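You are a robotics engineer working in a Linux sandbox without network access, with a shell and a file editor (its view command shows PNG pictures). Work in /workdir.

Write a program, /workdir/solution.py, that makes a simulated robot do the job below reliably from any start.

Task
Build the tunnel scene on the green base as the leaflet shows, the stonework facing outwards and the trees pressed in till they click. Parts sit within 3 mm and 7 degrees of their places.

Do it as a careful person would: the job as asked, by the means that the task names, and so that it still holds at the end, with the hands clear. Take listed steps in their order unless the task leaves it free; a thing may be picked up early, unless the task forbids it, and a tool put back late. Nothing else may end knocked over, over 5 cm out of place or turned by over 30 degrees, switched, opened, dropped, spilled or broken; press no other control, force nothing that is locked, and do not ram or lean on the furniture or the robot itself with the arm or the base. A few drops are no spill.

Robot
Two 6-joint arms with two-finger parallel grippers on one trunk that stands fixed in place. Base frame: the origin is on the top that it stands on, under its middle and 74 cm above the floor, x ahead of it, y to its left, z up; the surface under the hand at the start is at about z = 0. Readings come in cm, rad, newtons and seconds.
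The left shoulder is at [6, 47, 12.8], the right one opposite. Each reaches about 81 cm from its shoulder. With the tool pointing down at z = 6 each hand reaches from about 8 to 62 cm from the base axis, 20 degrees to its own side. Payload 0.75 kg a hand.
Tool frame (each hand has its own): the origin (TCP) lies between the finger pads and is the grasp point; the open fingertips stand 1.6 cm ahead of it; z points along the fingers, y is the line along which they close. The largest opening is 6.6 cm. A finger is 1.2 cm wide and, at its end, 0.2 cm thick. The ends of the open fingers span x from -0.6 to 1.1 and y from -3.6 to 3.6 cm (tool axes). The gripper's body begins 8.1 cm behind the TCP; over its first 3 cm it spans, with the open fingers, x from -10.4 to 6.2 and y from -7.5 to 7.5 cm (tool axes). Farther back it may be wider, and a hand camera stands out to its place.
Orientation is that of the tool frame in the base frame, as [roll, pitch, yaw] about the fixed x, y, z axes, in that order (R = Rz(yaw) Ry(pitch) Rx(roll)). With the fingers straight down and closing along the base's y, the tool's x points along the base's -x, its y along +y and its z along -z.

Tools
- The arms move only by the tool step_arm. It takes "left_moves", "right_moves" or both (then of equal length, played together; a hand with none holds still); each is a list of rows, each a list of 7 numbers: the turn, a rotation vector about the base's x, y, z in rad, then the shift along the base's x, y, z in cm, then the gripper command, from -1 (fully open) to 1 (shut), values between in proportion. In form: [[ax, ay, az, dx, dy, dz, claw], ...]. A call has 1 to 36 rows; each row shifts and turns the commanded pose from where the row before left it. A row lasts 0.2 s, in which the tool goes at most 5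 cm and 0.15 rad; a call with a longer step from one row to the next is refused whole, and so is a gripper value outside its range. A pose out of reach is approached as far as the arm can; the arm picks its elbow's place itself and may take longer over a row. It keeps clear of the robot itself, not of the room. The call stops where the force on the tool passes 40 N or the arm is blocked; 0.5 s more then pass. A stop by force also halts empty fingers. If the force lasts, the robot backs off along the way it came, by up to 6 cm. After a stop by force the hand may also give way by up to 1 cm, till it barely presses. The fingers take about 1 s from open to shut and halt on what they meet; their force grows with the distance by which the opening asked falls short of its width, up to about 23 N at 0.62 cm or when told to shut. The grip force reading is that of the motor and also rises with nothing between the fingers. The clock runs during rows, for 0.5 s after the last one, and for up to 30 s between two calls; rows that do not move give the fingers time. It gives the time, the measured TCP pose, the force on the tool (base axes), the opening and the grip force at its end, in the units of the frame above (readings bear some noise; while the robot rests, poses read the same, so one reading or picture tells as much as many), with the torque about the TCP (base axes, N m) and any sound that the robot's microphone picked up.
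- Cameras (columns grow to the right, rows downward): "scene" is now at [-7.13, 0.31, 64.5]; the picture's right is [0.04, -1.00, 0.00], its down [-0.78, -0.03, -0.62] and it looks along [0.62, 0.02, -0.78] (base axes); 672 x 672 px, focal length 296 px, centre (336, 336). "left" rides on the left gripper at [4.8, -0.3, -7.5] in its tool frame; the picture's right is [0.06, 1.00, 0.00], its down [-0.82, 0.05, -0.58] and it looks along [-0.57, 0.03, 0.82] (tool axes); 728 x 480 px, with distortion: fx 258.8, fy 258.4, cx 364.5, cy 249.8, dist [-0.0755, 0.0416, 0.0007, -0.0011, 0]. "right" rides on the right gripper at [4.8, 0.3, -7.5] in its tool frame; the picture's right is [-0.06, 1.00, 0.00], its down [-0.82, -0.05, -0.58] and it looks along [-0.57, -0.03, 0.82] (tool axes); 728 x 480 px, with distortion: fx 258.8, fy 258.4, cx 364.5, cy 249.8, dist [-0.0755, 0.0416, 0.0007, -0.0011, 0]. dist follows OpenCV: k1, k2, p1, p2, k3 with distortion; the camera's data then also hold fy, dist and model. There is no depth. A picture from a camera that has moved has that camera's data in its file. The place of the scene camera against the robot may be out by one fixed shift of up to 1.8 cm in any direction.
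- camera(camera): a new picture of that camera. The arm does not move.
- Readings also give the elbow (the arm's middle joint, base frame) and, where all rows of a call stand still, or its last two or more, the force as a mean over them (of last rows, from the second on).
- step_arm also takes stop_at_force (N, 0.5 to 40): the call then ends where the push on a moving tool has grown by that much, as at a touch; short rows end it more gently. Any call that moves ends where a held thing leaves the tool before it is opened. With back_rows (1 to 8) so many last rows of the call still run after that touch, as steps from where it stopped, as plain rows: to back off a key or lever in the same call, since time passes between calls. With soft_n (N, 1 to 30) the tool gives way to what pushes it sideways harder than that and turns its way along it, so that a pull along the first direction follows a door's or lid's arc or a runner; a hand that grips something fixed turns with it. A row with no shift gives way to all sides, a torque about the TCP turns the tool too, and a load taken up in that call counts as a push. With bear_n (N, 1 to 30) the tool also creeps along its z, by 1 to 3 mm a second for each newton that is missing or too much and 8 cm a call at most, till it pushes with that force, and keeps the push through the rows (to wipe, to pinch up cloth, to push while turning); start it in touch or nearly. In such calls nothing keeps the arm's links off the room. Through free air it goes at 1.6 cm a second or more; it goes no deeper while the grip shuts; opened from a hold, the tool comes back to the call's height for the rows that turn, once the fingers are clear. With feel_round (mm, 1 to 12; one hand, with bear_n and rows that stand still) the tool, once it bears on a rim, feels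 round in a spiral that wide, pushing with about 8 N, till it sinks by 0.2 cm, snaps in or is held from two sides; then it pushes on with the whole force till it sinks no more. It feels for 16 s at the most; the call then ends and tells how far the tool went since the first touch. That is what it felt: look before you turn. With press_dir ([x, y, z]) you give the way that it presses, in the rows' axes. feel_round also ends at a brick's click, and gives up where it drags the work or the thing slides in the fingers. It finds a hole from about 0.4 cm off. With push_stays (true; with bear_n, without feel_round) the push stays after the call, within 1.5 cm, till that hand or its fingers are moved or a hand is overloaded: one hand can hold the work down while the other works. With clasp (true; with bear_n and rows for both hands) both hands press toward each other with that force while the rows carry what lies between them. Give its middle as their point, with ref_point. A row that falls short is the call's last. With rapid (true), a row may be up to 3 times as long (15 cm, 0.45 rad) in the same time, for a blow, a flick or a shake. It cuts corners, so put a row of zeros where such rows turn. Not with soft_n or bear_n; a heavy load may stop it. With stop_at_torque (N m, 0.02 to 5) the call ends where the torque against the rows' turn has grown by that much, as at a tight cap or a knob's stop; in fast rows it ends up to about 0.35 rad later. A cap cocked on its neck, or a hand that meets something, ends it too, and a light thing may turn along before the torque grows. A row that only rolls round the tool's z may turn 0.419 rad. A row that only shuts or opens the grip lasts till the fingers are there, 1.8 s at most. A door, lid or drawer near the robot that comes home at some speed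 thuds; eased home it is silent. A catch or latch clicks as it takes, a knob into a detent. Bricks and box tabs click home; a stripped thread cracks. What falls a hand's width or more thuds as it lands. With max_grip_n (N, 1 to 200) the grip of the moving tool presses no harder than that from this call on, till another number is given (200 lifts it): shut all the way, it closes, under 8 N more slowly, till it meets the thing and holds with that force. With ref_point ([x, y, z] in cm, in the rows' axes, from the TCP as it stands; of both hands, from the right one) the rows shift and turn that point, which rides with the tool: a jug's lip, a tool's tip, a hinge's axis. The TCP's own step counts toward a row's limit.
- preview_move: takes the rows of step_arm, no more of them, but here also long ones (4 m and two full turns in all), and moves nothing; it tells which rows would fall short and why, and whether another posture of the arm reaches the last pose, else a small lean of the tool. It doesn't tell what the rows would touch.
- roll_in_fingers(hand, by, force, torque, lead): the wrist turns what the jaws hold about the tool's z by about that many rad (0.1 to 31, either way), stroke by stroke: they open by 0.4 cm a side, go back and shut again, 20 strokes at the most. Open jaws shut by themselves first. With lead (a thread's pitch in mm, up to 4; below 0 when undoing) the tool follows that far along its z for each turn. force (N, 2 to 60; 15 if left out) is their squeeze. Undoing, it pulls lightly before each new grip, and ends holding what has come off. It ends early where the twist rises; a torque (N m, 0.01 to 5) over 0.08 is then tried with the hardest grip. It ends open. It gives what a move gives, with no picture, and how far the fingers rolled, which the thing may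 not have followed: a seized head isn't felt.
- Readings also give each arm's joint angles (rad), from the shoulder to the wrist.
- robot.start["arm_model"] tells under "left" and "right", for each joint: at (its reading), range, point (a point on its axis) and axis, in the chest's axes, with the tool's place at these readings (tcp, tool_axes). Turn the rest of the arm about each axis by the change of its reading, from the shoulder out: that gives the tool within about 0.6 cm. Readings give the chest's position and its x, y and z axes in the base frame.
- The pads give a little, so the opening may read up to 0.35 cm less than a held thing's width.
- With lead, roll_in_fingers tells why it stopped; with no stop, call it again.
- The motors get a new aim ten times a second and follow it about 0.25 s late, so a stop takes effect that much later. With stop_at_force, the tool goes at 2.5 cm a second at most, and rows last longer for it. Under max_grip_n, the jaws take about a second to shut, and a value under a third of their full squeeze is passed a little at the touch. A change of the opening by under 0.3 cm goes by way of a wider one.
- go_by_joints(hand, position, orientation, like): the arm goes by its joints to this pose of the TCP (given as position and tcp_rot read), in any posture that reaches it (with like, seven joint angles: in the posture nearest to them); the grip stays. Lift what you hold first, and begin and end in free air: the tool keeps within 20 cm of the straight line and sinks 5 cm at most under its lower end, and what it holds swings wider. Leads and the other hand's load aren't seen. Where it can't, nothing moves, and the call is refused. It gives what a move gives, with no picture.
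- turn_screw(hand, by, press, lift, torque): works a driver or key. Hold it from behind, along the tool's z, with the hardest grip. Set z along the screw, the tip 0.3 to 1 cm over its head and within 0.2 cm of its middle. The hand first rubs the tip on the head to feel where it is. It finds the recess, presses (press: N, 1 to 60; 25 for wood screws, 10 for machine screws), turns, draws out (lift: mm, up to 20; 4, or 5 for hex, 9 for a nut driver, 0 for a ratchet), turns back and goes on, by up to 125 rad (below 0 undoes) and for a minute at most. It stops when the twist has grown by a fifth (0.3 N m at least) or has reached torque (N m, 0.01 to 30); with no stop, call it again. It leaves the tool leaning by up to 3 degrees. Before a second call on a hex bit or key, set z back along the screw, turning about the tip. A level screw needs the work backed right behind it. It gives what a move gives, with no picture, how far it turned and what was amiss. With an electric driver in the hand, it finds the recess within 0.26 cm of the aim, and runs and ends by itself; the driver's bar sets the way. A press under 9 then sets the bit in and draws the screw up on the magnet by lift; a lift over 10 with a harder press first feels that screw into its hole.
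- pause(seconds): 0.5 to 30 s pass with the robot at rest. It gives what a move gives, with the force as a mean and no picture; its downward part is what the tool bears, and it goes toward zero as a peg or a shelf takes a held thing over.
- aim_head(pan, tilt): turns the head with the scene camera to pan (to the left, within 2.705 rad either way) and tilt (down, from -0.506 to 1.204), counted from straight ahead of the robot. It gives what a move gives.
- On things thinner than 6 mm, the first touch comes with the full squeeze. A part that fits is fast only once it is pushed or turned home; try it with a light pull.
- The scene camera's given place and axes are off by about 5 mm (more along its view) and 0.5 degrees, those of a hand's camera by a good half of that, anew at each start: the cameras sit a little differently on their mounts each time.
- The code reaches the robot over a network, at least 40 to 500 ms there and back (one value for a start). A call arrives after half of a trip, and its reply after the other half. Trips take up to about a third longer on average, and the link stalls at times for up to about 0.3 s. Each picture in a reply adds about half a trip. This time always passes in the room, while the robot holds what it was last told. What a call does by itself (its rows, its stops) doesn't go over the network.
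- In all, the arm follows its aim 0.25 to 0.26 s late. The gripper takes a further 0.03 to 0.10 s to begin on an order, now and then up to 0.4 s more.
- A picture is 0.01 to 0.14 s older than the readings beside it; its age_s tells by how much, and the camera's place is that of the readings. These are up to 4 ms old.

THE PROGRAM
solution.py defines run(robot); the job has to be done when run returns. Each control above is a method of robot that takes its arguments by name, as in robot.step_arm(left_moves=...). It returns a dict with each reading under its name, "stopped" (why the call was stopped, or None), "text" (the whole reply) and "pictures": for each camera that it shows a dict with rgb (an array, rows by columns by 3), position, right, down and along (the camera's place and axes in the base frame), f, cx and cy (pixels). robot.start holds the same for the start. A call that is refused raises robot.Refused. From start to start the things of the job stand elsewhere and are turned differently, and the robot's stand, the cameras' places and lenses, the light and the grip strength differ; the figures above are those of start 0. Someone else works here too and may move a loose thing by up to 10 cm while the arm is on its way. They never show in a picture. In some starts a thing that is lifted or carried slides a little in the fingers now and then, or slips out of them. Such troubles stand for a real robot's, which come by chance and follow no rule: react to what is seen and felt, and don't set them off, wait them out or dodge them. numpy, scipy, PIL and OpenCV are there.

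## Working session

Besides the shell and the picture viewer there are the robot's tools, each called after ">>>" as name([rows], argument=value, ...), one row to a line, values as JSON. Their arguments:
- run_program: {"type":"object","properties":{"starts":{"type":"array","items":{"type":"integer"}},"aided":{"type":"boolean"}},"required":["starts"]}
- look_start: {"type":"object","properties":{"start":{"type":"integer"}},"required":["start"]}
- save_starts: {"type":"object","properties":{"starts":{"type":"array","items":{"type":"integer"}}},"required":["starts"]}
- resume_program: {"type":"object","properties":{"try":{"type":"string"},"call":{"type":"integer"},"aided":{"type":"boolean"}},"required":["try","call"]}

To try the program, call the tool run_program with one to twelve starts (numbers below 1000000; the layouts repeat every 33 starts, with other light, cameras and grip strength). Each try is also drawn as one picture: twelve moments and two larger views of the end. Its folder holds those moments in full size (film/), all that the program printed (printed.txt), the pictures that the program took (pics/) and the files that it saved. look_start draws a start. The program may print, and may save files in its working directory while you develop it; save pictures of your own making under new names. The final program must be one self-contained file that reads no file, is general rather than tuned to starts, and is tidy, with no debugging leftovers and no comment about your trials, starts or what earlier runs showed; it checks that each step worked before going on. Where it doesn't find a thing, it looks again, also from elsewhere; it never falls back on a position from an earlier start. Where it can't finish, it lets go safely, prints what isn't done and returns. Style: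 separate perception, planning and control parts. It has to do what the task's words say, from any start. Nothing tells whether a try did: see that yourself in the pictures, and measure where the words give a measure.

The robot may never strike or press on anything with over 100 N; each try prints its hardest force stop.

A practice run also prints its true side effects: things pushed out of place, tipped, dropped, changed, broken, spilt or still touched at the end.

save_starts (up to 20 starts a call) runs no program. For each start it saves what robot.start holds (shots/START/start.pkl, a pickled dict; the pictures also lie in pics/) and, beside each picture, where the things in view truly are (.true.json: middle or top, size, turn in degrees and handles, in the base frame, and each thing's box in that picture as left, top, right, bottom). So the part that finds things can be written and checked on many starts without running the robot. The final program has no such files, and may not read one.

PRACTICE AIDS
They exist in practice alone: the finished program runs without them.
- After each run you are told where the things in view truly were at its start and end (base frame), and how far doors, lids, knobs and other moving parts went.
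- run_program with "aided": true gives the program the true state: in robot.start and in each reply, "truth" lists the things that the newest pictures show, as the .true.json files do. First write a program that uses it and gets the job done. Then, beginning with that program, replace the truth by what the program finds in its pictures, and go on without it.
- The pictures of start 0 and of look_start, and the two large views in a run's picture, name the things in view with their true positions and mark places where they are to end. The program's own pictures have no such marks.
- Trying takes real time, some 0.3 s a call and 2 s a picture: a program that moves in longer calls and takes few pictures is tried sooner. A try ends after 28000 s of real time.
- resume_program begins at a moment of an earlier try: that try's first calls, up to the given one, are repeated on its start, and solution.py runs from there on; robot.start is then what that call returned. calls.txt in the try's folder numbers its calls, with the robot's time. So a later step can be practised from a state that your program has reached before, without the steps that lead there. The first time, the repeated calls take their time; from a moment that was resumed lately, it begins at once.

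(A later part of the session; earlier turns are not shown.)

```bash
cd /workdir/dev && for s in 312 298 304; do echo == $s; grep "weigh\|SETBACK" ../runs/030_start$s/trace.txt | cut -c1-100; done; echo; for s in 302 304 309 322; do echo == $s;  grep -B4 "is not where\|no way" ../runs/029_start$s/trace.txt | grep -v " pic \| grip " | sed 's/array//g' | cut -c1-160; done
```

```text
== 312
  118    weigh  portal [-24.49   3.9   -1.06] 0.43 -> 0.43
  118    weigh  portal [-24.52   8.94  -1.04] 1.57 -> 1.57
  128    weigh  right-hand wall [-20.48  -6.15  -1.04] 0.44 -> 0.44
  142    weigh FLIP left-hand wall [-28.52  -6.08  -1.03] -0.86 -> 0.86
  142    weigh FLIP left-hand wall [-28.52  -1.12  -1.05] -0.80 -> 0.80
  142    weigh  right-hand wall [-20.47  -1.12  -1.05] 0.27 -> 0.27
  187    weigh  portal [-24.52   4.14  -1.07] 1.76 -> 2.19
  187    weigh  right-hand wall [-20.5   -1.14  -1.05] 1.08 -> 1.35
  195    weigh  right-hand wall [-20.49  -6.14  -1.04] 1.50 -> 1.94
== 298
  116    weigh  portal [-24.53   3.86  -1.06] 0.53 -> 0.53
  116    weigh FLIP portal [-24.51   8.94  -1.05] -1.24 -> 1.24
  148    weigh  right-hand wall [-20.48  -6.08  -1.02] 0.65 -> 0.65
  148    weigh  right-hand wall [-20.48  -1.13  -1.07] 0.53 -> 0.53
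  148    weigh  left-hand wall [-28.53  -6.05  -1.04] 0.31 -> 0.31
  148    weigh  left-hand wall [-28.61  -1.17  -1.09] 1.06 -> 1.06
  167    weigh  portal [-24.53   3.88  -1.08] 1.83 -> 2.36
  167    weigh  right-hand wall [-20.52  -1.04  -0.99] 1.35 -> 1.88
  176    weigh  right-hand wall [-20.51  -6.07  -1.03] 0.91 -> 1.56
  176    weigh  left-hand wall [-28.54  -6.06  -1.03] 0.93 -> 1.24
 1166 SETBACK the slope has slipped in the fingers 
== 304
  112    weigh FLIP portal [-24.5    8.89  -1.03] -1.49 -> 1.49
  112    weigh  portal [-24.52   3.93  -1.03] 0.77 -> 0.77
  137    weigh  right-hand wall [-20.5   -6.08  -1.02] 0.28 -> 0.28
  137    weigh  right-hand wall [-20.52  -1.13  -1.06] 0.15 -> 0.15
  137    weigh  left-hand wall [-28.5   -1.17  -1.03] 0.10 -> 0.10
  148    weigh  left-hand wall [-28.52  -6.11  -1.04] 0.60 -> 0.60
  170    weigh  right-hand wall [-20.46  -6.16  -1.17] 1.42 -> 1.70
  170    weigh  right-hand wall [-20.48  -1.17  -1.11] 0.42 -> 0.57
  170    weigh  left-hand wall [-28.5   -1.19  -1.04] 1.28 -> 1.38
  170    weigh  left-hand wall [-28.46  -6.26  -0.95] 1.09 -> 1.69
  177    weigh  right-hand wall [-20.47  -1.18  -1.11] 0.91 -> 1.49

== 302
 1961    measure tree [219] agr 0.05 sup -0.74 spill 0.22 pat 1.00 ext 44 [-0.   -0.    0.    0.06 -0.02 -0.01]
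 1961 LOSE tree
 1961 SETBACK the tree is not where it should be 
== 304
  871    measure slope [128] agr 0.01 sup -0.99 spill 0.00 pat 1.00 ext 131 [ 0.    0.    0.   -0.02  0.01 -0.01]
  871 LOSE slope
  871 SETBACK the slope is not where it should be 
== 309
  571 plan right-hand wall [-3.4  -7.58] None
  571 LOSE right-hand wall
  571 SETBACK no way is found to bring a right-hand wall to its seat 
--
 1218    measure hut [182] agr 0.00 sup -1.00 spill 0.00 pat 1.00 ext 58 [ 0. -0. -0.  0.  0. -0.]
 1218 LOSE hut
 1218 SETBACK the hut is not where it should be 
== 322
 1271    measure slope [166] agr 0.09 sup -0.95 spill 0.16 pat 1.00 ext 113 [-0.26 -0.09  0.05  0.81  0.9   1.1 ]
 1271 LOSE slope
 1271 SETBACK the slope is not where it should be 
```

```bash
cd /workdir/dev; grep "found right" ../runs/029_start309/trace.txt | cut -c1-140
```

```text
  104    found right-hand wall [ -0.6  -10.64  -2.25] [ -44.8    32.84 -164.98] agr 0.60 sup 0.85 spill 0.07 pat 0.28 ext 86
  126    found right-hand wall [-20.48  -6.06  -1.02] [ 1.01 -0.3  -0.47] agr 0.81 sup 0.90 spill 0.03 pat 0.27 ext 121
  584    found right-hand wall [-20.52  -1.11  -1.05] [-0.   -0.06 -0.01] agr 0.82 sup 0.77 spill 0.01 pat 0.68 ext 130
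```

>>> run_program(starts=[332,333,334,336,338,339,341,344,346,347,348,350], aided=true)

```text
start 332: the program ran to its end; ended at 1877 s after 881 calls; force stops 0; side effects: none; picture: runs/031_start332/film.png
truly, at the start (base frame, cm): scenic base middle [29.1, 4.5, 2.2], turned -90.0 degrees; double track middle [13.2, 4.5, 2.3], turned -90.0 degrees; painted portal middle [38.0, 29.0, 5.3], turned -90.0 degrees; painted left-hand wall middle [28.0, 33.0, 3.8], turned -90.0 degrees; painted right-hand wall middle [28.0, 25.0, 3.8], turned -90.0 degrees; grassy slope middle [21.5, -16.0, 4.6], turned -90.0 degrees; double track middle [13.2, -19.5, 2.3], turned -90.0 degrees; painted portal middle [33.0, 29.0, 5.3], turned -90.0 degrees; painted left-hand wall middle [23.0, 33.0, 3.8], turned -90.0 degrees; painted right-hand wall middle [23.0, 25.0, 3.8], turned -90.0 degrees; grassy slope middle [25.3, -33.8, 3.5], turned -76.0 degrees; hollow hill middle [31.7, -23.2, 5.9], turned 173.0 degrees; lineside hut middle [4.4, -16.6, 1.4], turned -92.0 degrees; model tree middle [46.7, 31.7, 3.5], turned 110.0 degrees; model tree middle [29.2, 42.0, 3.5], turned 88.0 degrees; model tree middle [4.0, 27.6, 3.5], turned -95.0 degrees
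truly, at the end (base frame, cm): scenic base middle [29.1, 4.5, 2.2], turned -90.0 degrees; double track middle [29.1, 11.9, 3.5], turned -90.0 degrees; painted portal middle [29.1, 7.9, 6.3], turned -180.0 degrees; painted left-hand wall middle [21.5, 1.1, 4.8], turned 0.0 degrees; painted right-hand wall middle [21.5, 8.0, 4.8], turned 180.0 degrees; grassy slope middle [21.4, 4.6, 6.1], turned -90.0 degrees; double track middle [29.1, -2.9, 3.5], turned -90.0 degrees; painted portal middle [29.1, 1.1, 6.3], turned 0.0 degrees; painted left-hand wall middle [36.7, 7.9, 4.8], turned 180.0 degrees; painted right-hand wall middle [36.6, 1.1, 4.8], turned 0.0 degrees; grassy slope middle [36.8, 4.5, 6.1], turned 90.0 degrees; hollow hill middle [29.1, 4.5, 7.3], turned -90.0 degrees; lineside hut middle [22.9, -6.0, 4.4], turned -90.0 degrees; model tree middle [22.1, 15.0, 6.0], turned -16.0 degrees; model tree middle [36.9, -7.5, 6.0], turned 80.0 degrees; model tree middle [36.6, 16.0, 6.0], turned -44.0 degrees
VERDICT OK 0
1 setbacks t 1876 cpu 181 mem 166 pics 249

start 333: the program ran to its end; ended at 1385 s after 721 calls; force stops 0; side effects: none; picture: runs/031_start333/film.png
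truly, at the start (base frame, cm): scenic base middle [34.1, 9.5, 2.2], turned -90.0 degrees; double track middle [18.2, 9.5, 2.3], turned -90.0 degrees; painted portal middle [43.0, 34.0, 5.3], turned -90.0 degrees; painted left-hand wall middle [33.0, 38.0, 3.8], turned -90.0 degrees; painted right-hand wall middle [33.0, 30.0, 3.8], turned -90.0 degrees; grassy slope middle [11.0, -2.4, 3.5], turned -15.0 degrees; double track middle [18.2, -14.5, 2.3], turned -90.0 degrees; painted portal middle [38.0, 34.0, 5.3], turned -90.0 degrees; painted left-hand wall middle [28.0, 38.0, 3.8], turned -90.0 degrees; painted right-hand wall middle [28.0, 30.0, 3.8], turned -90.0 degrees; grassy slope middle [29.8, -23.1, 4.6], turned 77.0 degrees; hollow hill middle [35.4, -12.8, 5.9], turned -171.0 degrees; lineside hut middle [44.1, -22.3, 2.5], turned -12.0 degrees; model tree middle [6.9, 32.5, 1.3], turned -15.0 degrees; model tree middle [12.2, 16.7, 3.5], turned 72.0 degrees; model tree middle [16.3, 22.5, 2.4], turned 157.0 degrees
truly, at the end (base frame, cm): scenic base middle [34.1, 9.5, 2.2], turned -90.0 degrees; double track middle [34.1, 16.9, 3.5], turned -90.0 degrees; painted portal middle [34.1, 12.9, 6.3], turned -180.0 degrees; painted left-hand wall middle [41.7, 13.0, 4.8], turned -180.0 degrees; painted right-hand wall middle [26.5, 13.0, 4.8], turned -180.0 degrees; grassy slope middle [41.8, 9.6, 6.1], turned 90.0 degrees; double track middle [34.1, 2.1, 3.5], turned -90.0 degrees; painted portal middle [34.1, 6.1, 6.3], turned 0.0 degrees; painted left-hand wall middle [26.5, 6.1, 4.8], turned 0.0 degrees; painted right-hand wall middle [41.7, 6.1, 4.8], turned 0.0 degrees; grassy slope middle [26.4, 9.6, 6.1], turned -90.0 degrees; hollow hill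 middle [34.1, 9.5, 7.3], turned -90.0 degrees; lineside hut middle [27.9, -1.0, 4.4], turned -90.0 degrees; model tree middle [41.6, 21.0, 6.0], turned 46.0 degrees; model tree middle [41.9, -2.5, 6.0], turned 126.0 degrees; model tree middle [27.1, 20.0, 6.0], turned 120.0 degrees
VERDICT OK 0
0 setbacks t 1384 cpu 139 mem 160 pics 203

start 334: the program ran to its end; ended at 1727 s after 848 calls; force stops 0; side effects: none; picture: runs/031_start334/film.png
truly, at the start (base frame, cm): scenic base middle [34.1, -0.5, 2.2], turned -90.0 degrees; double track middle [18.2, -0.5, 2.3], turned -90.0 degrees; painted portal middle [43.0, 24.0, 5.3], turned -90.0 degrees; painted left-hand wall middle [33.0, 28.0, 3.8], turned -90.0 degrees; painted right-hand wall middle [33.0, 20.0, 3.8], turned -90.0 degrees; grassy slope middle [26.5, -21.0, 4.6], turned -90.0 degrees; double track middle [18.2, -24.5, 2.3], turned -90.0 degrees; painted portal middle [38.0, 24.0, 5.3], turned -90.0 degrees; painted left-hand wall middle [28.0, 28.0, 3.8], turned -90.0 degrees; painted right-hand wall middle [28.0, 20.0, 3.8], turned -90.0 degrees; grassy slope middle [39.7, -36.8, 3.7], turned -34.0 degrees; hollow hill middle [39.4, -20.4, 5.9], turned -84.0 degrees; lineside hut middle [29.9, -37.1, 1.4], turned 88.0 degrees; model tree middle [13.3, 21.5, 3.5], turned -46.0 degrees; model tree middle [49.0, 31.7, 3.5], turned -20.0 degrees; model tree middle [20.5, 38.6, 3.5], turned -119.0 degrees
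truly, at the end (base frame, cm): scenic base middle [34.1, -0.5, 2.2], turned -90.0 degrees; double track middle [34.1, 6.9, 3.5], turned -90.0 degrees; painted portal middle [34.1, 2.9, 6.3], turned -180.0 degrees; painted left-hand wall middle [26.5, -3.9, 4.8], turned 0.0 degrees; painted right-hand wall middle [26.5, 3.0, 4.8], turned -180.0 degrees; grassy slope middle [41.8, -0.5, 6.1], turned 90.0 degrees; double track middle [34.1, -7.9, 3.5], turned -90.0 degrees; painted portal middle [34.1, -3.9, 6.3], turned 0.0 degrees; painted left-hand wall middle [41.6, 3.0, 4.8], turned -180.0 degrees; painted right-hand wall middle [41.6, -3.9, 4.8], turned 0.0 degrees; grassy slope middle [26.4, -0.5, 6.1], turned -90.0 degrees; hollow hill middle [34.1, -0.5, 7.3], turned -90.0 degrees; lineside hut middle [27.9, -11.0, 4.4], turned -90.0 degrees; model tree middle [41.9, -12.5, 6.0], turned -33.0 degrees; model tree middle [27.1, 10.0, 6.0], turned -54.0 degrees; model tree middle [41.6, 11.0, 6.0], turned -142.0 degrees
VERDICT OK 0
1 setbacks t 1726 cpu 150 mem 156 pics 237

start 336: the program ran to its end; ended at 1549 s after 794 calls; force stops 0; side effects: none; picture: runs/031_start336/film.png
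truly, at the start (base frame, cm): scenic base middle [34.1, 4.5, 2.2], turned -90.0 degrees; double track middle [18.2, 4.5, 2.3], turned -90.0 degrees; painted portal middle [43.0, 29.0, 5.3], turned -90.0 degrees; painted left-hand wall middle [33.0, 33.0, 3.8], turned -90.0 degrees; painted right-hand wall middle [33.0, 25.0, 3.8], turned -90.0 degrees; grassy slope middle [26.5, -16.0, 4.6], turned -90.0 degrees; double track middle [18.2, -19.5, 2.3], turned -90.0 degrees; painted portal middle [38.0, 29.0, 5.3], turned -90.0 degrees; painted left-hand wall middle [28.0, 33.0, 3.8], turned -90.0 degrees; painted right-hand wall middle [28.0, 25.0, 3.8], turned -90.0 degrees; grassy slope middle [48.8, -25.1, 3.7], turned -23.0 degrees; hollow hill middle [39.0, -16.5, 5.9], turned -90.0 degrees; lineside hut middle [33.4, -28.0, 2.5], turned -21.0 degrees; model tree middle [12.4, 8.4, 3.5], turned 86.0 degrees; model tree middle [14.3, 19.5, 1.5], turned 41.0 degrees; model tree middle [9.1, 20.7, 3.5], turned -46.0 degrees
truly, at the end (base frame, cm): scenic base middle [34.1, 4.5, 2.2], turned -90.0 degrees; double track middle [34.1, 12.0, 3.5], turned -90.0 degrees; painted portal middle [34.1, 7.9, 6.3], turned -180.0 degrees; painted left-hand wall middle [41.6, 8.0, 4.8], turned 180.0 degrees; painted right-hand wall middle [26.5, 7.9, 4.8], turned -180.0 degrees; grassy slope middle [41.8, 4.5, 6.1], turned 90.0 degrees; double track middle [34.1, -2.9, 3.5], turned -90.0 degrees; painted portal middle [34.0, 1.1, 6.3], turned 0.0 degrees; painted left-hand wall middle [26.5, 1.1, 4.8], turned 0.0 degrees; painted right-hand wall middle [41.7, 1.1, 4.8], turned 0.0 degrees; grassy slope middle [26.4, 4.5, 6.1], turned -90.0 degrees; hollow hill middle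 [34.1, 4.5, 7.3], turned -90.0 degrees; lineside hut middle [27.9, -6.0, 4.4], turned -90.0 degrees; model tree middle [41.9, -7.5, 6.0], turned 53.0 degrees; model tree middle [27.1, 15.0, 6.0], turned 3.0 degrees; model tree middle [41.6, 16.0, 6.0], turned -1.0 degrees
VERDICT OK 0
2 setbacks t 1548 cpu 145 mem 156 pics 225

start 338: the program ran to its end; ended at 1991 s after 881 calls; force stops 0; side effects: none; picture: runs/031_start338/film.png
truly, at the start (base frame, cm): scenic base middle [34.1, -0.5, 2.2], turned -90.0 degrees; double track middle [18.2, -0.5, 2.3], turned -90.0 degrees; painted portal middle [43.0, 24.0, 5.3], turned -90.0 degrees; painted left-hand wall middle [33.0, 28.0, 3.8], turned -90.0 degrees; painted right-hand wall middle [33.0, 20.0, 3.8], turned -90.0 degrees; grassy slope middle [29.6, -38.7, 3.5], turned -94.0 degrees; double track middle [18.2, -24.5, 2.3], turned -90.0 degrees; painted portal middle [38.0, 24.0, 5.3], turned -90.0 degrees; painted left-hand wall middle [28.0, 28.0, 3.8], turned -90.0 degrees; painted right-hand wall middle [28.0, 20.0, 3.8], turned -90.0 degrees; grassy slope middle [37.7, -37.7, 3.5], turned -134.0 degrees; hollow hill middle [49.9, -33.9, 4.8], turned 10.0 degrees; lineside hut middle [35.5, -22.1, 2.5], turned 15.0 degrees; model tree middle [10.6, 17.6, 3.5], turned -70.0 degrees; model tree middle [10.1, -4.2, 3.5], turned -17.0 degrees; model tree middle [17.0, 13.8, 2.4], turned 106.0 degrees
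truly, at the end (base frame, cm): scenic base middle [34.1, -0.5, 2.2], turned -90.0 degrees; double track middle [34.1, 7.0, 3.5], turned -90.0 degrees; painted portal middle [34.1, 2.9, 6.3], turned -180.0 degrees; painted left-hand wall middle [26.5, -3.8, 4.8], turned 0.0 degrees; painted right-hand wall middle [26.5, 3.0, 4.8], turned -180.0 degrees; grassy slope middle [41.8, -0.5, 6.1], turned 90.0 degrees; double track middle [34.1, -8.0, 3.5], turned -90.0 degrees; painted portal middle [34.1, -3.9, 6.3], turned 0.0 degrees; painted left-hand wall middle [41.7, 3.0, 4.8], turned 180.0 degrees; painted right-hand wall middle [41.7, -3.9, 4.8], turned 0.0 degrees; grassy slope middle [26.4, -0.4, 6.1], turned -90.0 degrees; hollow hill middle [34.1, -0.5, 7.3], turned -90.0 degrees; lineside hut middle [27.9, -11.0, 4.4], turned -90.0 degrees; model tree middle [41.6, 11.0, 6.0], turned -29.0 degrees; model tree middle [41.9, -12.5, 6.0], turned 9.0 degrees; model tree middle [27.1, 10.0, 6.0], turned -73.0 degrees
VERDICT OK 0
6 setbacks t 1990 cpu 175 mem 162 pics 254

start 339: the program ran to its end; ended at 1625 s after 756 calls; force stops 0; side effects: none; picture: runs/031_start339/film.png
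truly, at the start (base frame, cm): scenic base middle [34.1, 4.5, 2.2], turned -90.0 degrees; double track middle [18.2, 4.5, 2.3], turned -90.0 degrees; painted portal middle [43.0, 29.0, 5.3], turned -90.0 degrees; painted left-hand wall middle [33.0, 33.0, 3.8], turned -90.0 degrees; painted right-hand wall middle [33.0, 25.0, 3.8], turned -90.0 degrees; grassy slope middle [26.8, -28.8, 4.6], turned 8.0 degrees; double track middle [18.2, -19.5, 2.3], turned -90.0 degrees; painted portal middle [38.0, 29.0, 5.3], turned -90.0 degrees; painted left-hand wall middle [28.0, 33.0, 3.8], turned -90.0 degrees; painted right-hand wall middle [28.0, 25.0, 3.8], turned -90.0 degrees; grassy slope middle [11.1, -25.6, 3.5], turned 94.0 degrees; hollow hill middle [47.3, -28.3, 4.8], turned -26.0 degrees; lineside hut middle [40.0, -17.8, 2.5], turned 169.0 degrees; model tree middle [17.5, 38.9, 3.5], turned -46.0 degrees; model tree middle [35.1, 52.5, 1.3], turned -153.0 degrees; model tree middle [13.8, 16.2, 3.5], turned -178.0 degrees
truly, at the end (base frame, cm): scenic base middle [34.1, 4.5, 2.2], turned -90.0 degrees; double track middle [34.1, 12.0, 3.5], turned -90.0 degrees; painted portal middle [34.1, 7.9, 6.3], turned -180.0 degrees; painted left-hand wall middle [41.6, 7.9, 4.8], turned 180.0 degrees; painted right-hand wall middle [26.5, 7.9, 4.8], turned -180.0 degrees; grassy slope middle [41.7, 4.5, 6.1], turned 90.0 degrees; double track middle [34.0, -3.0, 3.5], turned -90.0 degrees; painted portal middle [34.1, 1.1, 6.3], turned 0.0 degrees; painted left-hand wall middle [26.5, 1.1, 4.8], turned 0.0 degrees; painted right-hand wall middle [41.6, 1.0, 4.8], turned 0.0 degrees; grassy slope middle [26.4, 4.5, 6.1], turned -90.0 degrees; hollow hill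 middle [34.1, 4.5, 7.3], turned -90.0 degrees; lineside hut middle [27.9, -6.0, 4.4], turned -90.0 degrees; model tree middle [41.6, 16.0, 6.0], turned -85.0 degrees; model tree middle [27.1, 15.0, 6.0], turned 139.0 degrees; model tree middle [41.9, -7.5, 6.0], turned 135.0 degrees
VERDICT OK 0
0 setbacks t 1623 cpu 137 mem 156 pics 211

start 341: the program ran to its end; ended at 1718 s after 794 calls; force stops 0; side effects: none; picture: runs/031_start341/film.png
truly, at the start (base frame, cm): scenic base middle [39.1, 4.5, 2.2], turned -90.0 degrees; double track middle [23.2, 4.5, 2.3], turned -90.0 degrees; painted portal middle [48.0, 29.0, 5.3], turned -90.0 degrees; painted left-hand wall middle [38.0, 33.0, 3.8], turned -90.0 degrees; painted right-hand wall middle [38.0, 25.0, 3.8], turned -90.0 degrees; grassy slope middle [37.2, -16.4, 4.6], turned 70.0 degrees; double track middle [23.2, -19.5, 2.3], turned -90.0 degrees; painted portal middle [43.0, 29.0, 5.3], turned -90.0 degrees; painted left-hand wall middle [33.0, 33.0, 3.8], turned -90.0 degrees; painted right-hand wall middle [33.0, 25.0, 3.8], turned -90.0 degrees; grassy slope middle [13.7, -12.3, 3.5], turned -171.0 degrees; hollow hill middle [48.9, -29.5, 5.3], turned 2.0 degrees; lineside hut middle [40.3, -33.5, 1.4], turned -54.0 degrees; model tree middle [26.1, 38.5, 3.5], turned 135.0 degrees; model tree middle [40.3, 40.6, 3.5], turned -135.0 degrees; model tree middle [21.1, 18.4, 2.4], turned 143.0 degrees
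truly, at the end (base frame, cm): scenic base middle [39.1, 4.5, 2.2], turned -90.0 degrees; double track middle [39.0, 12.0, 3.5], turned -90.0 degrees; painted portal middle [39.1, 7.9, 6.3], turned -180.0 degrees; painted right-hand wall middle [31.5, 8.0, 4.8], turned 180.0 degrees; grassy slope middle [46.8, 4.6, 6.1], turned 90.0 degrees; double track middle [39.1, -2.9, 3.5], turned -90.0 degrees; painted portal middle [39.1, 1.1, 6.3], turned 0.0 degrees; painted left-hand wall middle [31.5, 1.1, 4.8], turned 0.0 degrees; grassy slope middle [31.4, 4.6, 6.1], turned -90.0 degrees; hollow hill middle [39.1, 4.5, 7.3], turned -90.0 degrees; lineside hut middle [32.9, -6.0, 4.4], turned -90.0 degrees; model tree middle [46.9, -7.5, 6.0], turned 167.0 degrees; model tree middle [46.6, 16.0, 6.0], turned -172.0 degrees; model tree middle [32.1, 15.0, 6.0], turned 121.0 degrees; yellow lead middle [36.9, 65.7, 0.2]; red lead middle [32.1, 67.4, 0.2]
VERDICT OK 0
0 setbacks t 1716 cpu 151 mem 162 pics 216

start 344: the program ran to its end; ended at 1888 s after 857 calls; force stops 0; side effects: none; picture: runs/031_start344/film.png
truly, at the start (base frame, cm): scenic base middle [39.1, -0.5, 2.2], turned -90.0 degrees; double track middle [23.2, -0.5, 2.3], turned -90.0 degrees; painted portal middle [48.0, 24.0, 5.3], turned -90.0 degrees; painted left-hand wall middle [38.0, 28.0, 3.8], turned -90.0 degrees; painted right-hand wall middle [38.0, 20.0, 3.8], turned -90.0 degrees; grassy slope middle [47.4, -21.8, 4.6], turned 3.0 degrees; double track middle [23.2, -24.5, 2.3], turned -90.0 degrees; painted portal middle [43.0, 24.0, 5.3], turned -90.0 degrees; painted left-hand wall middle [33.0, 28.0, 3.8], turned -90.0 degrees; painted right-hand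 wall middle [33.0, 20.0, 3.8], turned -90.0 degrees; grassy slope middle [37.0, -30.1, 4.6], turned -81.0 degrees; hollow hill middle [53.2, -36.3, 4.9], turned 176.0 degrees; lineside hut middle [15.3, -24.6, 1.4], turned -131.0 degrees; model tree middle [39.5, 37.1, 3.5], turned -150.0 degrees; model tree middle [20.1, 33.2, 3.5], turned 46.0 degrees; model tree middle [19.0, 16.6, 3.5], turned -98.0 degrees
truly, at the end (base frame, cm): scenic base middle [39.1, -0.5, 2.2], turned -90.0 degrees; double track middle [39.1, 7.0, 3.5], turned -90.0 degrees; painted portal middle [39.1, 2.9, 6.3], turned 180.0 degrees; painted right-hand wall middle [31.5, 3.0, 4.8], turned -180.0 degrees; grassy slope middle [46.8, -0.5, 6.1], turned 90.0 degrees; double track middle [39.1, -7.9, 3.5], turned -90.0 degrees; painted portal middle [39.1, -3.9, 6.3], turned 0.0 degrees; painted left-hand wall middle [31.5, -3.9, 4.8], turned 0.0 degrees; painted right-hand wall middle [46.7, -3.9, 4.8], turned 0.0 degrees; grassy slope middle [31.4, -0.5, 6.1], turned -90.0 degrees; hollow hill middle [39.1, -0.5, 7.3], turned -90.0 degrees; lineside hut middle [32.9, -10.9, 4.4], turned -90.0 degrees; model tree middle [46.6, 11.0, 6.0], turned -177.0 degrees; model tree middle [32.1, 10.0, 6.0], turned 39.0 degrees; model tree middle [46.9, -12.5, 6.0], turned -146.0 degrees; red lead middle [32.1, 62.4, 0.2]
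VERDICT OK 0
2 setbacks t 1886 cpu 159 mem 158 pics 238

start 346: the program ran to its end; ended at 1721 s after 825 calls; force stops 0; side effects: none; picture: runs/031_start346/film.png
truly, at the start (base frame, cm): scenic base middle [39.1, 9.5, 2.2], turned -90.0 degrees; double track middle [23.2, 9.5, 2.3], turned -90.0 degrees; painted portal middle [48.0, 34.0, 5.3], turned -90.0 degrees; painted left-hand wall middle [38.0, 38.0, 3.8], turned -90.0 degrees; painted right-hand wall middle [38.0, 30.0, 3.8], turned -90.0 degrees; grassy slope middle [33.1, -11.6, 4.6], turned 20.0 degrees; double track middle [23.2, -14.5, 2.3], turned -90.0 degrees; painted portal middle [43.0, 34.0, 5.3], turned -90.0 degrees; painted left-hand wall middle [33.0, 38.0, 3.8], turned -90.0 degrees; painted right-hand wall middle [33.0, 30.0, 3.8], turned -90.0 degrees; grassy slope middle [45.9, -28.0, 3.5], turned -168.0 degrees; hollow hill middle [44.0, -11.5, 5.9], turned -90.0 degrees; lineside hut middle [41.5, -19.8, 2.5], turned 36.0 degrees; model tree middle [43.5, 43.4, 3.5], turned 121.0 degrees; model tree middle [15.1, 36.0, 3.5], turned -148.0 degrees; model tree middle [24.2, 22.7, 2.4], turned -66.0 degrees
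truly, at the end (base frame, cm): scenic base middle [39.1, 9.5, 2.2], turned -90.0 degrees; double track middle [39.0, 17.0, 3.5], turned -90.0 degrees; painted portal middle [39.1, 12.9, 6.3], turned -180.0 degrees; painted right-hand wall middle [31.5, 12.9, 4.8], turned 180.0 degrees; grassy slope middle [46.8, 9.5, 6.1], turned 90.0 degrees; double track middle [39.1, 2.1, 3.5], turned -90.0 degrees; painted portal middle [39.1, 6.1, 6.3], turned 0.0 degrees; painted left-hand wall middle [31.5, 6.1, 4.8], turned 0.0 degrees; painted right-hand wall middle [46.7, 6.1, 4.8], turned 0.0 degrees; grassy slope middle [31.3, 9.5, 6.1], turned -90.0 degrees; hollow hill middle [39.1, 9.5, 7.3], turned -90.0 degrees; lineside hut middle [32.9, -1.0, 4.4], turned -90.0 degrees; model tree middle [46.9, -2.5, 6.0], turned 34.0 degrees; model tree middle [46.5, 21.0, 6.0], turned -136.0 degrees; model tree middle [32.1, 20.0, 6.0], turned -38.0 degrees; scenery work board middle [35.5, 9.5, 1.2], turned -90.0 degrees
VERDICT OK 0
2 setbacks t 1719 cpu 150 mem 163 pics 229

start 347: the program ran to its end; ended at 1832 s after 872 calls; force stops 0; side effects: none; picture: runs/031_start347/film.png
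truly, at the start (base frame, cm): scenic base middle [39.1, -0.5, 2.2], turned -90.0 degrees; double track middle [23.2, -0.5, 2.3], turned -90.0 degrees; painted portal middle [48.0, 24.0, 5.3], turned -90.0 degrees; painted left-hand wall middle [38.0, 28.0, 3.8], turned -90.0 degrees; painted right-hand wall middle [38.0, 20.0, 3.8], turned -90.0 degrees; grassy slope middle [15.4, -30.0, 3.5], turned 6.0 degrees; double track middle [23.2, -24.5, 2.3], turned -90.0 degrees; painted portal middle [43.0, 24.0, 5.3], turned -90.0 degrees; painted left-hand wall middle [33.0, 28.0, 3.8], turned -90.0 degrees; painted right-hand wall middle [33.0, 20.0, 3.8], turned -90.0 degrees; grassy slope middle [14.2, -15.2, 3.5], turned -103.0 degrees; hollow hill middle [47.2, -28.8, 5.9], turned 154.0 degrees; lineside hut middle [38.8, -33.3, 2.5], turned -36.0 degrees; model tree middle [23.1, 36.8, 3.5], turned -85.0 degrees; model tree middle [13.3, 12.2, 3.5], turned 27.0 degrees; model tree middle [19.2, 31.6, 3.5], turned -3.0 degrees
truly, at the end (base frame, cm): scenic base middle [39.0, -0.5, 2.2], turned -90.0 degrees; double track middle [39.1, 6.9, 3.5], turned -90.0 degrees; painted portal middle [39.0, 2.9, 6.3], turned 180.0 degrees; painted left-hand wall middle [31.4, -3.9, 4.8], turned -1.0 degrees; painted right-hand wall middle [31.4, 2.9, 4.8], turned 180.0 degrees; grassy slope middle [31.3, -0.5, 6.1], turned -90.0 degrees; double track middle [39.0, -8.0, 3.5], turned -90.0 degrees; painted portal middle [39.0, -3.9, 6.3], turned 0.0 degrees; painted left-hand wall middle [46.6, 2.8, 4.8], turned 180.0 degrees; painted right-hand wall middle [46.6, -4.0, 4.8], turned 0.0 degrees; grassy slope middle [46.7, -0.6, 6.1], turned 90.0 degrees; hollow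 hill middle [39.0, -0.5, 7.3], turned -90.0 degrees; lineside hut middle [32.7, -11.0, 4.4], turned -90.0 degrees; model tree middle [32.1, 10.0, 6.0], turned -106.0 degrees; model tree middle [46.8, -12.6, 6.0], turned -13.0 degrees; model tree middle [46.6, 10.9, 6.0], turned 6.0 degrees
VERDICT OK 0
2 setbacks t 1830 cpu 156 mem 160 pics 237

start 348: the program ran to its end; ended at 1432 s after 746 calls; force stops 0; side effects: none; picture: runs/031_start348/film.png
truly, at the start (base frame, cm): scenic base middle [29.1, -0.5, 2.2], turned -90.0 degrees; double track middle [13.2, -0.5, 2.3], turned -90.0 degrees; painted portal middle [38.0, 24.0, 5.3], turned -90.0 degrees; painted left-hand wall middle [28.0, 28.0, 3.8], turned -90.0 degrees; painted right-hand wall middle [28.0, 20.0, 3.8], turned -90.0 degrees; grassy slope middle [31.4, -37.3, 3.7], turned 128.0 degrees; double track middle [13.2, -24.5, 2.3], turned -90.0 degrees; painted portal middle [33.0, 24.0, 5.3], turned -90.0 degrees; painted left-hand wall middle [23.0, 28.0, 3.8], turned -90.0 degrees; painted right-hand wall middle [23.0, 20.0, 3.8], turned -90.0 degrees; grassy slope middle [32.4, -23.2, 4.6], turned -29.0 degrees; hollow hill middle [43.1, -35.9, 5.3], turned 20.0 degrees; lineside hut middle [6.8, -16.1, 1.4], turned -126.0 degrees; model tree middle [4.9, 8.4, 3.5], turned 168.0 degrees; model tree middle [16.3, 36.3, 3.5], turned 22.0 degrees; model tree middle [7.2, 15.6, 3.5], turned -17.0 degrees
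truly, at the end (base frame, cm): scenic base middle [29.1, -0.5, 2.2], turned -90.0 degrees; double track middle [29.1, -7.9, 3.5], turned -90.0 degrees; painted portal middle [29.1, 2.9, 6.3], turned -180.0 degrees; painted left-hand wall middle [21.5, -3.9, 4.8], turned 0.0 degrees; painted right-hand wall middle [36.7, -3.9, 4.8], turned 0.0 degrees; grassy slope middle [21.4, -0.4, 6.1], turned -90.0 degrees; double track middle [29.1, 7.0, 3.5], turned 90.0 degrees; painted portal middle [29.1, -3.9, 6.3], turned 0.0 degrees; painted left-hand wall middle [36.7, 3.0, 4.8], turned -180.0 degrees; painted right-hand wall middle [21.5, 3.0, 4.8], turned 180.0 degrees; grassy slope middle [36.8, -0.4, 6.1], turned 90.0 degrees; hollow hill middle [29.1, -0.5, 7.3], turned -90.0 degrees; lineside hut middle [22.9, -11.0, 4.4], turned -90.0 degrees; model tree middle [36.9, -12.5, 6.0], turned 111.0 degrees; model tree middle [36.6, 11.0, 6.0], turned 19.0 degrees; model tree middle [22.1, 10.0, 6.0], turned 17.0 degrees
VERDICT OK 0
1 setbacks t 1431 cpu 134 mem 163 pics 208

start 350: the program ran to its end; ended at 1496 s after 795 calls; force stops 0; side effects: none; picture: runs/031_start350/film.png
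truly, at the start (base frame, cm): scenic base middle [39.5, 9.5, 2.2], turned -91.0 degrees; double track middle [23.6, 9.7, 2.3], turned -91.0 degrees; painted portal middle [48.7, 33.9, 5.3], turned -91.0 degrees; painted left-hand wall middle [38.7, 38.0, 3.8], turned -91.0 degrees; painted right-hand wall middle [38.6, 30.0, 3.8], turned -91.0 degrees; grassy slope middle [15.0, -16.1, 3.5], turned -25.0 degrees; double track middle [23.3, -14.3, 2.3], turned -91.0 degrees; painted portal middle [43.7, 34.0, 5.3], turned -91.0 degrees; painted left-hand wall middle [33.7, 38.1, 3.8], turned -91.0 degrees; painted right-hand wall middle [33.6, 30.1, 3.8], turned -91.0 degrees; grassy slope middle [13.5, -3.6, 3.5], turned -166.0 degrees; hollow hill middle [44.2, -11.5, 5.9], turned -91.0 degrees; lineside hut middle [37.1, -23.0, 2.5], turned -39.0 degrees; model tree middle [14.2, 36.3, 3.5], turned 77.0 degrees; model tree middle [41.5, 43.9, 3.5], turned 84.0 degrees; model tree middle [22.8, 22.7, 2.4], turned 137.0 degrees
truly, at the end (base frame, cm): scenic base middle [39.5, 9.5, 2.2], turned -91.0 degrees; double track middle [39.6, 16.9, 3.5], turned -91.0 degrees; painted portal middle [39.5, 13.0, 6.3], turned 179.0 degrees; painted right-hand wall middle [31.9, 13.1, 4.8], turned 179.0 degrees; grassy slope middle [31.8, 9.7, 6.1], turned -91.0 degrees; double track middle [39.4, 2.1, 3.5], turned 89.0 degrees; painted portal middle [39.4, 6.1, 6.3], turned -1.0 degrees; painted left-hand wall middle [31.8, 6.3, 4.8], turned -1.0 degrees; painted right-hand wall middle [47.0, 6.0, 4.8], turned -1.0 degrees; grassy slope middle [47.1, 9.5, 6.1], turned 89.0 degrees; hollow hill middle [39.5, 9.5, 7.3], turned -91.0 degrees; lineside hut middle [33.1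, -0.9, 4.4], turned -91.0 degrees; model tree middle [47.1, 20.9, 6.0], turned 35.0 degrees; model tree middle [47.1, -2.6, 6.0], turned 9.0 degrees; model tree middle [32.6, 20.1, 6.0], turned -17.0 degrees; scenery work board middle [35.9, 9.6, 1.2], turned -91.0 degrees
VERDICT OK 0
0 setbacks t 1495 cpu 146 mem 162 pics 221
```

```bash
cd /workdir; ls runs | tail -30; for d in runs/031_*; do echo == $d; grep -h SETBACK $d/trace.txt; done
```

```text
027_start293
027_start296
028_start277
029_start297
029_start298
029_start302
029_start304
029_start307
029_start309
029_start310
029_start312
029_start316
029_start322
029_start323
029_start328
030_start298
030_start304
030_start312
031_start332
031_start333
031_start334
031_start336
031_start338
031_start339
031_start341
031_start344
031_start346
031_start347
031_start348
031_start350
== runs/031_start332
 1076 SETBACK stopped in row 8 (right hand): the held thing left the tool; the commanded pose is now the measured one 
== runs/031_start333
== runs/031_start334
 1144 SETBACK the slope is not where it should be 
== runs/031_start336
 1023 SETBACK the slope has shifted 
 1066 SETBACK the slope has slipped in the fingers 
== runs/031_start338
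 1633 SETBACK the tree has shifted 
 1682 SETBACK the tree has slipped in the fingers 
 1704 SETBACK the tree can't be made out in the hand 
 1717 SETBACK the tree can't be made out in the hand 
 1755 SETBACK the tree hasn't clicked 
 1798 SETBACK the tree hasn't clicked 
== runs/031_start339
== runs/031_start341
== runs/031_start344
  642 SETBACK the right-hand wall has slipped in the fingers 
 1136 SETBACK the left-hand wall has met something on its way in 
== runs/031_start346
 1058 SETBACK the slope is not where it should be 
 1097 SETBACK stopped in row 1 (right hand): the held thing left the tool; the commanded pose is now the measured one 
== runs/031_start347
 1018 SETBACK the hill has met something on its way in 
 1120 SETBACK the slope is not where it should be 
== runs/031_start348
  866 SETBACK the hill has slipped in the fingers 
== runs/031_start350
```

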